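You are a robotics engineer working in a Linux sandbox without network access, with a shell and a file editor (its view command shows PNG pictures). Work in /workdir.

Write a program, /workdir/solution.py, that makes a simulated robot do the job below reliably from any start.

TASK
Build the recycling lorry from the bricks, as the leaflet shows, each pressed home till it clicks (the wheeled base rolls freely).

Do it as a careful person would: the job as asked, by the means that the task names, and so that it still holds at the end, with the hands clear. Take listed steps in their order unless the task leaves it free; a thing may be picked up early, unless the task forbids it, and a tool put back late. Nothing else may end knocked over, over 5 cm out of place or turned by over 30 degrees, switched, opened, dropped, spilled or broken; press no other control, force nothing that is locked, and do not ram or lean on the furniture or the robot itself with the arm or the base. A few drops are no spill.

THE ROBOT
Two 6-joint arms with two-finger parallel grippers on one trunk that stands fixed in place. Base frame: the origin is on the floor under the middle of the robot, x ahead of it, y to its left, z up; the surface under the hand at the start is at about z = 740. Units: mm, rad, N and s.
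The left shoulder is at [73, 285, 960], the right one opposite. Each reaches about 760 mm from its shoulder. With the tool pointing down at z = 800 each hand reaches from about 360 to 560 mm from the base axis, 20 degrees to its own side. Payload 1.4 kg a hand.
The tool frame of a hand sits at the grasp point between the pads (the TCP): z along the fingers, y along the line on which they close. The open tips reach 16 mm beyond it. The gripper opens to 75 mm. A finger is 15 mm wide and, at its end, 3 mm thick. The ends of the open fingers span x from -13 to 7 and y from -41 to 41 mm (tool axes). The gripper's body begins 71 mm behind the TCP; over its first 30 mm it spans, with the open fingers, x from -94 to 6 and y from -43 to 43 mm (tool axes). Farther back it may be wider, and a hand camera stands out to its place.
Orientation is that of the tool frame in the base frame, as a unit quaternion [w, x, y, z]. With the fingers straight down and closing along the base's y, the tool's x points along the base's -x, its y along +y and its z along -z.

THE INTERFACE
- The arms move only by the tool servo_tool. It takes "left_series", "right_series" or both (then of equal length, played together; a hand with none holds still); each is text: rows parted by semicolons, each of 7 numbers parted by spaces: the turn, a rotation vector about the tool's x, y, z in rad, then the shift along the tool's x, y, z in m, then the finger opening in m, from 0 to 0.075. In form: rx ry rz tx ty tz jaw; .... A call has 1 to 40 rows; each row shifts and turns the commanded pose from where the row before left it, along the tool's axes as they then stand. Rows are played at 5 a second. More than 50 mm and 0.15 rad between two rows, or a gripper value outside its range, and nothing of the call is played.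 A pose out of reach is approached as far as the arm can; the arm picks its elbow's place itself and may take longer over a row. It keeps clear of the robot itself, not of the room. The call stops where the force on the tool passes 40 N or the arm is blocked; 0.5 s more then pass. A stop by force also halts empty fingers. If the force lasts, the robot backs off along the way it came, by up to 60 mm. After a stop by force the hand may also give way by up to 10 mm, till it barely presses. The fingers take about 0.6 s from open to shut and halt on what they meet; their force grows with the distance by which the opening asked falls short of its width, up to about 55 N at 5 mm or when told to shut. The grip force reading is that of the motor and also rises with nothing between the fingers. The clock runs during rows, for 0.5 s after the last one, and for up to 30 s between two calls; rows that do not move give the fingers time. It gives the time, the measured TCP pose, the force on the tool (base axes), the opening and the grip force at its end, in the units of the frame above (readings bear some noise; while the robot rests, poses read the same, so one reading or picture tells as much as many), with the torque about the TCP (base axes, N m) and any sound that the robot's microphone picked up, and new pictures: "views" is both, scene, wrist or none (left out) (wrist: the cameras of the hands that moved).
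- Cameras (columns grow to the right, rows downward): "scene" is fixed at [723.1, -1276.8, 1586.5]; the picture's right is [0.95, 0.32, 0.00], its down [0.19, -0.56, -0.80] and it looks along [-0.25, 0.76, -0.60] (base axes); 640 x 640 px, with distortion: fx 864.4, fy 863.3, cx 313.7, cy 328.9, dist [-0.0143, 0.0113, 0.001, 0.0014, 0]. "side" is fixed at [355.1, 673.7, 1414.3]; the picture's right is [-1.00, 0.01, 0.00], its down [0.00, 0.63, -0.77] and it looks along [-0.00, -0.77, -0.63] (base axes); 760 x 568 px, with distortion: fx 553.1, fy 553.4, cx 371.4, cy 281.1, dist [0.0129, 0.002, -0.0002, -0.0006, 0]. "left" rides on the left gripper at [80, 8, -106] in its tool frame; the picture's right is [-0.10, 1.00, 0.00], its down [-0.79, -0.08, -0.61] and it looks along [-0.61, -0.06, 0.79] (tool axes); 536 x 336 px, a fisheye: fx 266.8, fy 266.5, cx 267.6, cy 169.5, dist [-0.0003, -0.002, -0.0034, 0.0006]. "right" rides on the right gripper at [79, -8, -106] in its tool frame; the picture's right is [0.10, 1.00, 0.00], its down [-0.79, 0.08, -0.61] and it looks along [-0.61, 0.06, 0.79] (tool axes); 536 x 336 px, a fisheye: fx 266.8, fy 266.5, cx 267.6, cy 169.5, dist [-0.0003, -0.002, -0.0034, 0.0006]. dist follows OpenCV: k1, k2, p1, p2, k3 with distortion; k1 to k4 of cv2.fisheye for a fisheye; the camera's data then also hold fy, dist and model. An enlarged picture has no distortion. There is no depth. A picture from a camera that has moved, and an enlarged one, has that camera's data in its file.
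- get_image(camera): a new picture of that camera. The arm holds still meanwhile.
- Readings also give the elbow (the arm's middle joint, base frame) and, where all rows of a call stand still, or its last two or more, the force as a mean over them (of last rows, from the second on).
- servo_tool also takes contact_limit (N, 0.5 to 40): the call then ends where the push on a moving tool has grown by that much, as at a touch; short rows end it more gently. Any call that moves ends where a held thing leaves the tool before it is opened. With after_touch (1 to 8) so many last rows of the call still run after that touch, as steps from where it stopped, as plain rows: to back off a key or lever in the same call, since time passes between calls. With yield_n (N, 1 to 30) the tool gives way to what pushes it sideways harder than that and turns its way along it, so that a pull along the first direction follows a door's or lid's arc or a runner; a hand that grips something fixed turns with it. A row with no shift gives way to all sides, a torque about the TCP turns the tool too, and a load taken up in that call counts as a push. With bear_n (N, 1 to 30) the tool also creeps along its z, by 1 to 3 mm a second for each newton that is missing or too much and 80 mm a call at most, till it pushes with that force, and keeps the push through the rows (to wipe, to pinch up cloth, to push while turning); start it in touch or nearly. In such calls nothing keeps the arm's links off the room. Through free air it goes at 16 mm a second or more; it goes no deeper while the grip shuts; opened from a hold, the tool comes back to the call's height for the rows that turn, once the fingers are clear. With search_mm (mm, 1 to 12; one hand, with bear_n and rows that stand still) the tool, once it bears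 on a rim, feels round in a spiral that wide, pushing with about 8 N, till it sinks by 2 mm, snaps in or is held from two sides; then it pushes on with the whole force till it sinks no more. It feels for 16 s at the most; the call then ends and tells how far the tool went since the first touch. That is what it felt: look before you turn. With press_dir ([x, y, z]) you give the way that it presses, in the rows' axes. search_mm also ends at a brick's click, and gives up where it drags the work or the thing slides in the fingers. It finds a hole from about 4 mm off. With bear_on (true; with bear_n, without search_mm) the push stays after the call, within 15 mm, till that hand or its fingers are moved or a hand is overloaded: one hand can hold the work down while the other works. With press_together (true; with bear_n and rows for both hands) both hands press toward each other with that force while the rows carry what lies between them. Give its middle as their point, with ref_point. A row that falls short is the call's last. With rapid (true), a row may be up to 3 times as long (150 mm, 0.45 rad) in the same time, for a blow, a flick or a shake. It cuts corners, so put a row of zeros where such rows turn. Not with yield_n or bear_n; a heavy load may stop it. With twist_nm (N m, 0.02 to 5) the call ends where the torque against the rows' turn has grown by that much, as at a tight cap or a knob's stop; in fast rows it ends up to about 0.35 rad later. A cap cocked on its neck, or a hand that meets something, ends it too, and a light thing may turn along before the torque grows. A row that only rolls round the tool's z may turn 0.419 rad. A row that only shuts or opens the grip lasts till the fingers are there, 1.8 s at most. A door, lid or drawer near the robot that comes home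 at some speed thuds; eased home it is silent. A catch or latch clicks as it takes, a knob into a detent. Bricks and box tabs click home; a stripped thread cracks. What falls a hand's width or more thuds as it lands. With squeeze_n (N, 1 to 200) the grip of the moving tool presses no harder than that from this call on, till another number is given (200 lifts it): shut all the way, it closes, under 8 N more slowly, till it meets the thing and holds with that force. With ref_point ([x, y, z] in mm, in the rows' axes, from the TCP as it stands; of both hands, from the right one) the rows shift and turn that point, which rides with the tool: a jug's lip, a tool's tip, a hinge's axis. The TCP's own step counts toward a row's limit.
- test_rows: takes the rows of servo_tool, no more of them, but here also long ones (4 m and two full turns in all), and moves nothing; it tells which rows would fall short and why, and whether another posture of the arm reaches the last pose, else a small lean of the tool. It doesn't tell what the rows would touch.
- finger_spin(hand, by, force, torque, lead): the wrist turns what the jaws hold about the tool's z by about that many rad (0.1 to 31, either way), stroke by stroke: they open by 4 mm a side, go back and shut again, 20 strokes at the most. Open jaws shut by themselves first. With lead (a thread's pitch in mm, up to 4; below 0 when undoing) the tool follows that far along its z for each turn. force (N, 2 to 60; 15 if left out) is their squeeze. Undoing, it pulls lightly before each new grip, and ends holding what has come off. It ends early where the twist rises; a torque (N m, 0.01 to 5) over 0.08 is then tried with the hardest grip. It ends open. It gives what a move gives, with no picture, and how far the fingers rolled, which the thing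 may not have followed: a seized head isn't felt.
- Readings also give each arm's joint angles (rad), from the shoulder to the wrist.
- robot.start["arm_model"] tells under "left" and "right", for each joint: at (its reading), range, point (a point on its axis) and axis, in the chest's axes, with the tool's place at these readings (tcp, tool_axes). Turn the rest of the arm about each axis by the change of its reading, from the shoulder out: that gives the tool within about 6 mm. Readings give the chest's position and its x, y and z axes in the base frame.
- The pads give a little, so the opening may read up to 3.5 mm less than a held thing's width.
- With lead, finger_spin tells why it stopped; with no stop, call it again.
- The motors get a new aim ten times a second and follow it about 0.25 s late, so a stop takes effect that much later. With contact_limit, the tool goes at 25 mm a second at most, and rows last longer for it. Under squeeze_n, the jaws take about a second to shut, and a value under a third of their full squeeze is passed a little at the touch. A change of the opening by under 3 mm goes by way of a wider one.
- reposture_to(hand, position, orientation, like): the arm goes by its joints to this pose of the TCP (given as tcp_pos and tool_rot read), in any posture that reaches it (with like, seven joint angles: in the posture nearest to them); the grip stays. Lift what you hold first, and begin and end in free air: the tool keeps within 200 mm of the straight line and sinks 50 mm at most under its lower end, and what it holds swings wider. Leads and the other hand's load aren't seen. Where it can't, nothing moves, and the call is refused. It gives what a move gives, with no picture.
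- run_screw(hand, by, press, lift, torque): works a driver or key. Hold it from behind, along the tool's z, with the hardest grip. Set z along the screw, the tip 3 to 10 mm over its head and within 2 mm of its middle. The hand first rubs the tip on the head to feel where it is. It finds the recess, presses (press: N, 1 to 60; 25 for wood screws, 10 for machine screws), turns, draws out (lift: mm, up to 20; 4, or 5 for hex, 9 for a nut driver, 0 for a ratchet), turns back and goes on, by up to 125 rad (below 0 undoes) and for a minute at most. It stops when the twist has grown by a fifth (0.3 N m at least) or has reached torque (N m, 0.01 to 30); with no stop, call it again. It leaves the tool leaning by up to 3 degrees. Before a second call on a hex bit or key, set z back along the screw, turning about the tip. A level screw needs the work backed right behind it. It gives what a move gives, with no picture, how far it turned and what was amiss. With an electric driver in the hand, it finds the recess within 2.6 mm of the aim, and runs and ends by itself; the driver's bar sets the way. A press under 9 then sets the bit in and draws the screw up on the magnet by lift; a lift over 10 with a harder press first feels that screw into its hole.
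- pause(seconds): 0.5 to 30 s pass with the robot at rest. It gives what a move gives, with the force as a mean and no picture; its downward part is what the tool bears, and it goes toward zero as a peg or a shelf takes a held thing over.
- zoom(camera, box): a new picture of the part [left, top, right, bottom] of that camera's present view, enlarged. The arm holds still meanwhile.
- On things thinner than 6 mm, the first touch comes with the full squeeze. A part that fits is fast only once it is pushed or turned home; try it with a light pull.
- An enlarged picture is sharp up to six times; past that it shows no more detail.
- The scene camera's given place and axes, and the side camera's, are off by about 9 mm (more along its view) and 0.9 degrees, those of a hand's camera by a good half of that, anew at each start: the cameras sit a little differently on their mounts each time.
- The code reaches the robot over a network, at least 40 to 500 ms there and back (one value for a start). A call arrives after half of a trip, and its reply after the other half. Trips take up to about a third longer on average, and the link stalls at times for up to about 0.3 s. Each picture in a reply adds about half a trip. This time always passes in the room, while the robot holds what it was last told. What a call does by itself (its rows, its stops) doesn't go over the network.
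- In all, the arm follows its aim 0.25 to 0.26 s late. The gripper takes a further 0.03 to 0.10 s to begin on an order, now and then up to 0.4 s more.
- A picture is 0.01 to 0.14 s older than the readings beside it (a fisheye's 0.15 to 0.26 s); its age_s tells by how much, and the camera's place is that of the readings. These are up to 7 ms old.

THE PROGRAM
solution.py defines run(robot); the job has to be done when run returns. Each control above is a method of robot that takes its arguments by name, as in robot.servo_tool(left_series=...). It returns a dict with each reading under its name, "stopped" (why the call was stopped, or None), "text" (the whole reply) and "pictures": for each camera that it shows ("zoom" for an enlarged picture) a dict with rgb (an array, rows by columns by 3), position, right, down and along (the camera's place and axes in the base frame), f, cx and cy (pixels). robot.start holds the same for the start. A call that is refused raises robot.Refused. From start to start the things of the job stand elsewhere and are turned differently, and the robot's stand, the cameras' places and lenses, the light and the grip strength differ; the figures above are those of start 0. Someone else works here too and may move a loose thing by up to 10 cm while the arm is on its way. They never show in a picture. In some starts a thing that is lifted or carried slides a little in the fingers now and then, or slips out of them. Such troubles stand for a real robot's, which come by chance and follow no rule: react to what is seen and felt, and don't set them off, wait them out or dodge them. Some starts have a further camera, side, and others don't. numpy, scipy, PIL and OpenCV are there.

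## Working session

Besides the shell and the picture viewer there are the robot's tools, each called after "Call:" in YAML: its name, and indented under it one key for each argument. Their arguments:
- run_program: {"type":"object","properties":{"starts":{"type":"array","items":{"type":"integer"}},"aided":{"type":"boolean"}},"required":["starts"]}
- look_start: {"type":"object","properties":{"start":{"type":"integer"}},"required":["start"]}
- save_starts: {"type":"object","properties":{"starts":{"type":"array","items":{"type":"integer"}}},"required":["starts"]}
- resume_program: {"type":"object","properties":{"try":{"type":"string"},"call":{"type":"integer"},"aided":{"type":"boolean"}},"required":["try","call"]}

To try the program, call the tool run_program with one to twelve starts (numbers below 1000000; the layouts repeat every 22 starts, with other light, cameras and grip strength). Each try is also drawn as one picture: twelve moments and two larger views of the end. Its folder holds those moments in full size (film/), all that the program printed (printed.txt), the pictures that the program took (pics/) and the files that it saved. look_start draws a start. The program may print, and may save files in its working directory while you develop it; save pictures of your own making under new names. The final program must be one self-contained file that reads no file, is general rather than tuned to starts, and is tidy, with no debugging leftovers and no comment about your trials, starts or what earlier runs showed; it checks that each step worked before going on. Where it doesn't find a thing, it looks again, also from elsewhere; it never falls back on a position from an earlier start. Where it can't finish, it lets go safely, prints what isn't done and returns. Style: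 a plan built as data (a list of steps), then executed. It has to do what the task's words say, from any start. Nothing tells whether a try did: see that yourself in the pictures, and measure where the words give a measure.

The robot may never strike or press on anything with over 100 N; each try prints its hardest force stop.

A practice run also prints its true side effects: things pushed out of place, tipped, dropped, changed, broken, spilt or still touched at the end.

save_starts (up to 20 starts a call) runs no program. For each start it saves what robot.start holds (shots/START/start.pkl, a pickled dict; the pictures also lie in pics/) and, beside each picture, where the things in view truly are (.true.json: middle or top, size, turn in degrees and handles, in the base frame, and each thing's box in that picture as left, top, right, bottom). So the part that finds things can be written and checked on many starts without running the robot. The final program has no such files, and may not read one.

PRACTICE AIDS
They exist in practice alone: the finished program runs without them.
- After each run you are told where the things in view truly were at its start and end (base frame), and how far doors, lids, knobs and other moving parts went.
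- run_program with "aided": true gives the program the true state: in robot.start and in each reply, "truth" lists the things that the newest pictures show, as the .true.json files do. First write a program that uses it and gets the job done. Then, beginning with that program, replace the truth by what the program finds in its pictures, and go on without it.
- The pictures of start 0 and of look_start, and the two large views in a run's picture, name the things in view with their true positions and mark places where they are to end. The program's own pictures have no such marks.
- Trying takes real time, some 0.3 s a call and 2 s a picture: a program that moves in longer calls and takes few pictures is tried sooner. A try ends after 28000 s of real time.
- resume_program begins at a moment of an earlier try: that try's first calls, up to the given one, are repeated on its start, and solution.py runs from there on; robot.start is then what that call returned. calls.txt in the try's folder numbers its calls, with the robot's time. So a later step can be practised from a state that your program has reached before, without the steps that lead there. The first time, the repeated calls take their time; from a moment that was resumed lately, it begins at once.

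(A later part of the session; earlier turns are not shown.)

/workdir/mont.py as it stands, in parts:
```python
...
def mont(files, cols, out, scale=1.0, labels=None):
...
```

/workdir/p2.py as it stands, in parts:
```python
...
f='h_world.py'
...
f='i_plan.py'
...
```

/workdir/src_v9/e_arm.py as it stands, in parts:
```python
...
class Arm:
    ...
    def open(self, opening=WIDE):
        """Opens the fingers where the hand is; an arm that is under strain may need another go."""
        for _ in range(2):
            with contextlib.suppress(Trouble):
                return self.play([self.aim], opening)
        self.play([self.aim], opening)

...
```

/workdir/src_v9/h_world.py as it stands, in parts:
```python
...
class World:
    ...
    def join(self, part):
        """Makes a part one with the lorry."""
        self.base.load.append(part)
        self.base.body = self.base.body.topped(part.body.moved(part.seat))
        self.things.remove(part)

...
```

View /workdir/runs/035_start215/film.png

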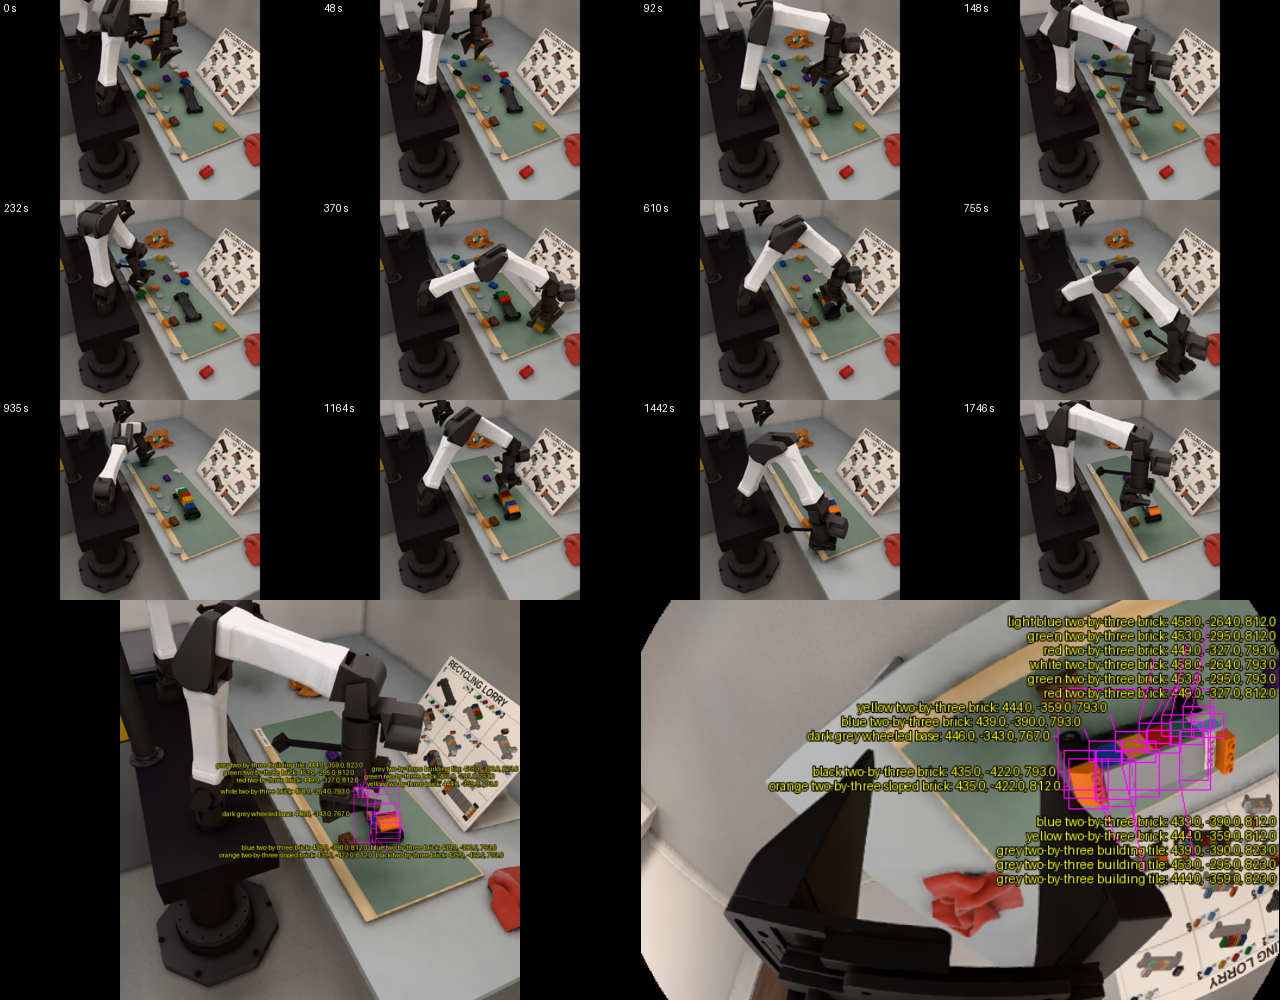

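```bash
cd /workdir && python3 - <<'EOF'
from dev import *
def pics(run):
    fs=sorted(glob.glob(f'runs/{run}/pics/*_zoom.png'),key=lambda f:int(f.split('/')[-1].split('_')[0]))
    return fs,[json.load(open(f[:-3]+'json'))['position'] for f in fs]
fs,P=pics('035_start209')
sel=[i for i,p in enumerate(P) if p[1]>230 and p[2]<990 and i>120]
print([(i,P[i]) for i in sel])
fs2,P2=pics('035_start216')
print(len(fs2))
mont([fs[i] for i in sel][:16],8,'v/a.png',0.3)
mont(fs2[-112:-64],12,'v/b.png',0.2)
EOF
```

```text
[(162, [419.8, 258.8, 898.2]), (163, [419.8, 258.8, 898.2]), (268, [228.8, 272.2, 889.9]), (269, [256.3, 410.3, 891.4]), (270, [256.4, 410.3, 891.4]), (283, [206.4, 377.8, 901.2]), (284, [206.5, 375.4, 846.6]), (285, [204.3, 375.9, 869.8])]
400
```

View /workdir/v/a.png

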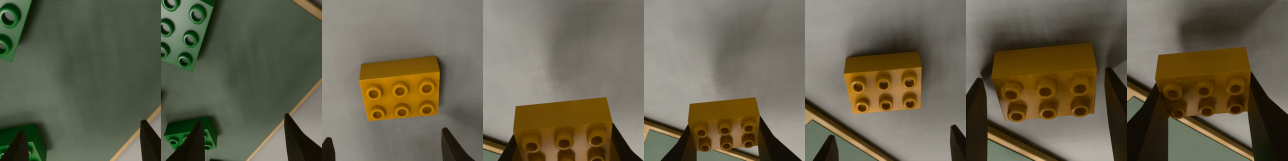

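View /workdir/v/b.png

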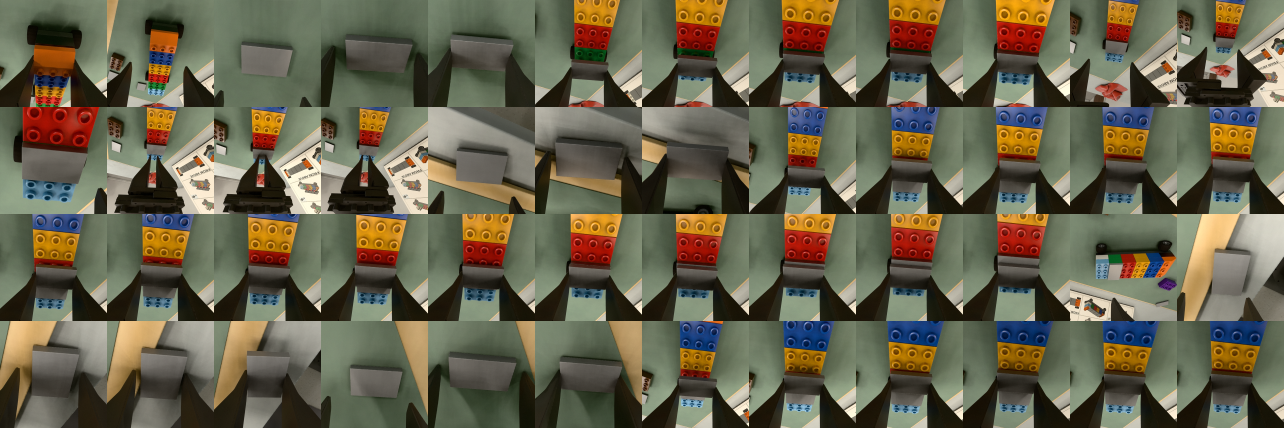

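```bash
cd /workdir && python3 - <<'EOF'
from dev import *
run='035_start209'
fs=sorted(glob.glob(f'runs/{run}/pics/*_zoom.png'),key=lambda f:int(f.split('/')[-1].split('_')[0]))
calls=[l.split() for l in open(f'runs/{run}/calls.txt')]
z=[c for c in calls if c[3]=='zoom']
for i in range(267,286): print(i,z[i][:2],json.load(open(fs[i][:-3]+'json'))['position'])
a,b=int(z[267][0]),int(z[273][0]); print([' '.join(c) for c in calls[a-1:b]])
mont(fs[268:284],8,'v/a.png',0.3)
EOF
```

```text
267 ['543', '998.8'] [386.7, -497.0, 964.2]
268 ['547', '1008.7'] [228.8, 272.2, 889.9]
269 ['553', '1023.5'] [256.3, 410.3, 891.4]
270 ['554', '1024.0'] [256.4, 410.3, 891.4]
271 ['558', '1028.4'] [165.1, 302.9, 1076.8]
272 ['559', '1029.4'] [165.1, 302.9, 1076.8]
273 ['560', '1030.3'] [165.1, 302.9, 1076.8]
274 ['561', '1031.2'] [165.1, 302.9, 1076.9]
275 ['562', '1032.0'] [165.2, 303.0, 1076.9]
276 ['563', '1033.0'] [165.2, 303.0, 1076.9]
277 ['564', '1034.0'] [165.2, 303.0, 1076.9]
278 ['565', '1034.9'] [165.2, 303.0, 1077.0]
279 ['566', '1035.6'] [165.2, 303.0, 1077.0]
280 ['567', '1036.5'] [165.2, 303.0, 1077.0]
281 ['568', '1037.4'] [165.2, 303.0, 1077.0]
282 ['569', '1038.1'] [165.4, 303.1, 1077.1]
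283 ['572', '1042.0'] [206.4, 377.8, 901.2]
284 ['574', '1047.2'] [206.5, 375.4, 846.6]
285 ['577', '1051.5'] [204.3, 375.9, 869.8]
['543 998.8 s zoom', '544 1005.8 s servo_tool', '545 1006.0 s test_rows', '546 1008.5 s servo_tool', '547 1008.7 s zoom', '548 1011.3 s servo_tool', '549 1012.1 s test_rows', '550 1016.2 s servo_tool', '551 1019.8 s servo_tool', '552 1023.3 s servo_tool', '553 1023.5 s zoom', '554 1024.0 s zoom', '555 1024.4 s test_rows', '556 1027.5 s servo_tool', '557 1027.8 s get_image', '558 1028.4 s zoom', '559 1029.4 s zoom', '560 1030.3 s zoom']
```

View /workdir/v/a.png

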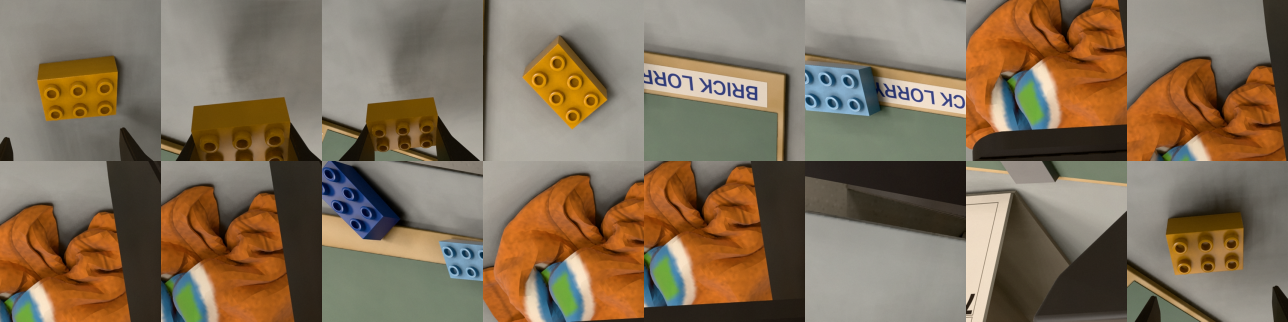

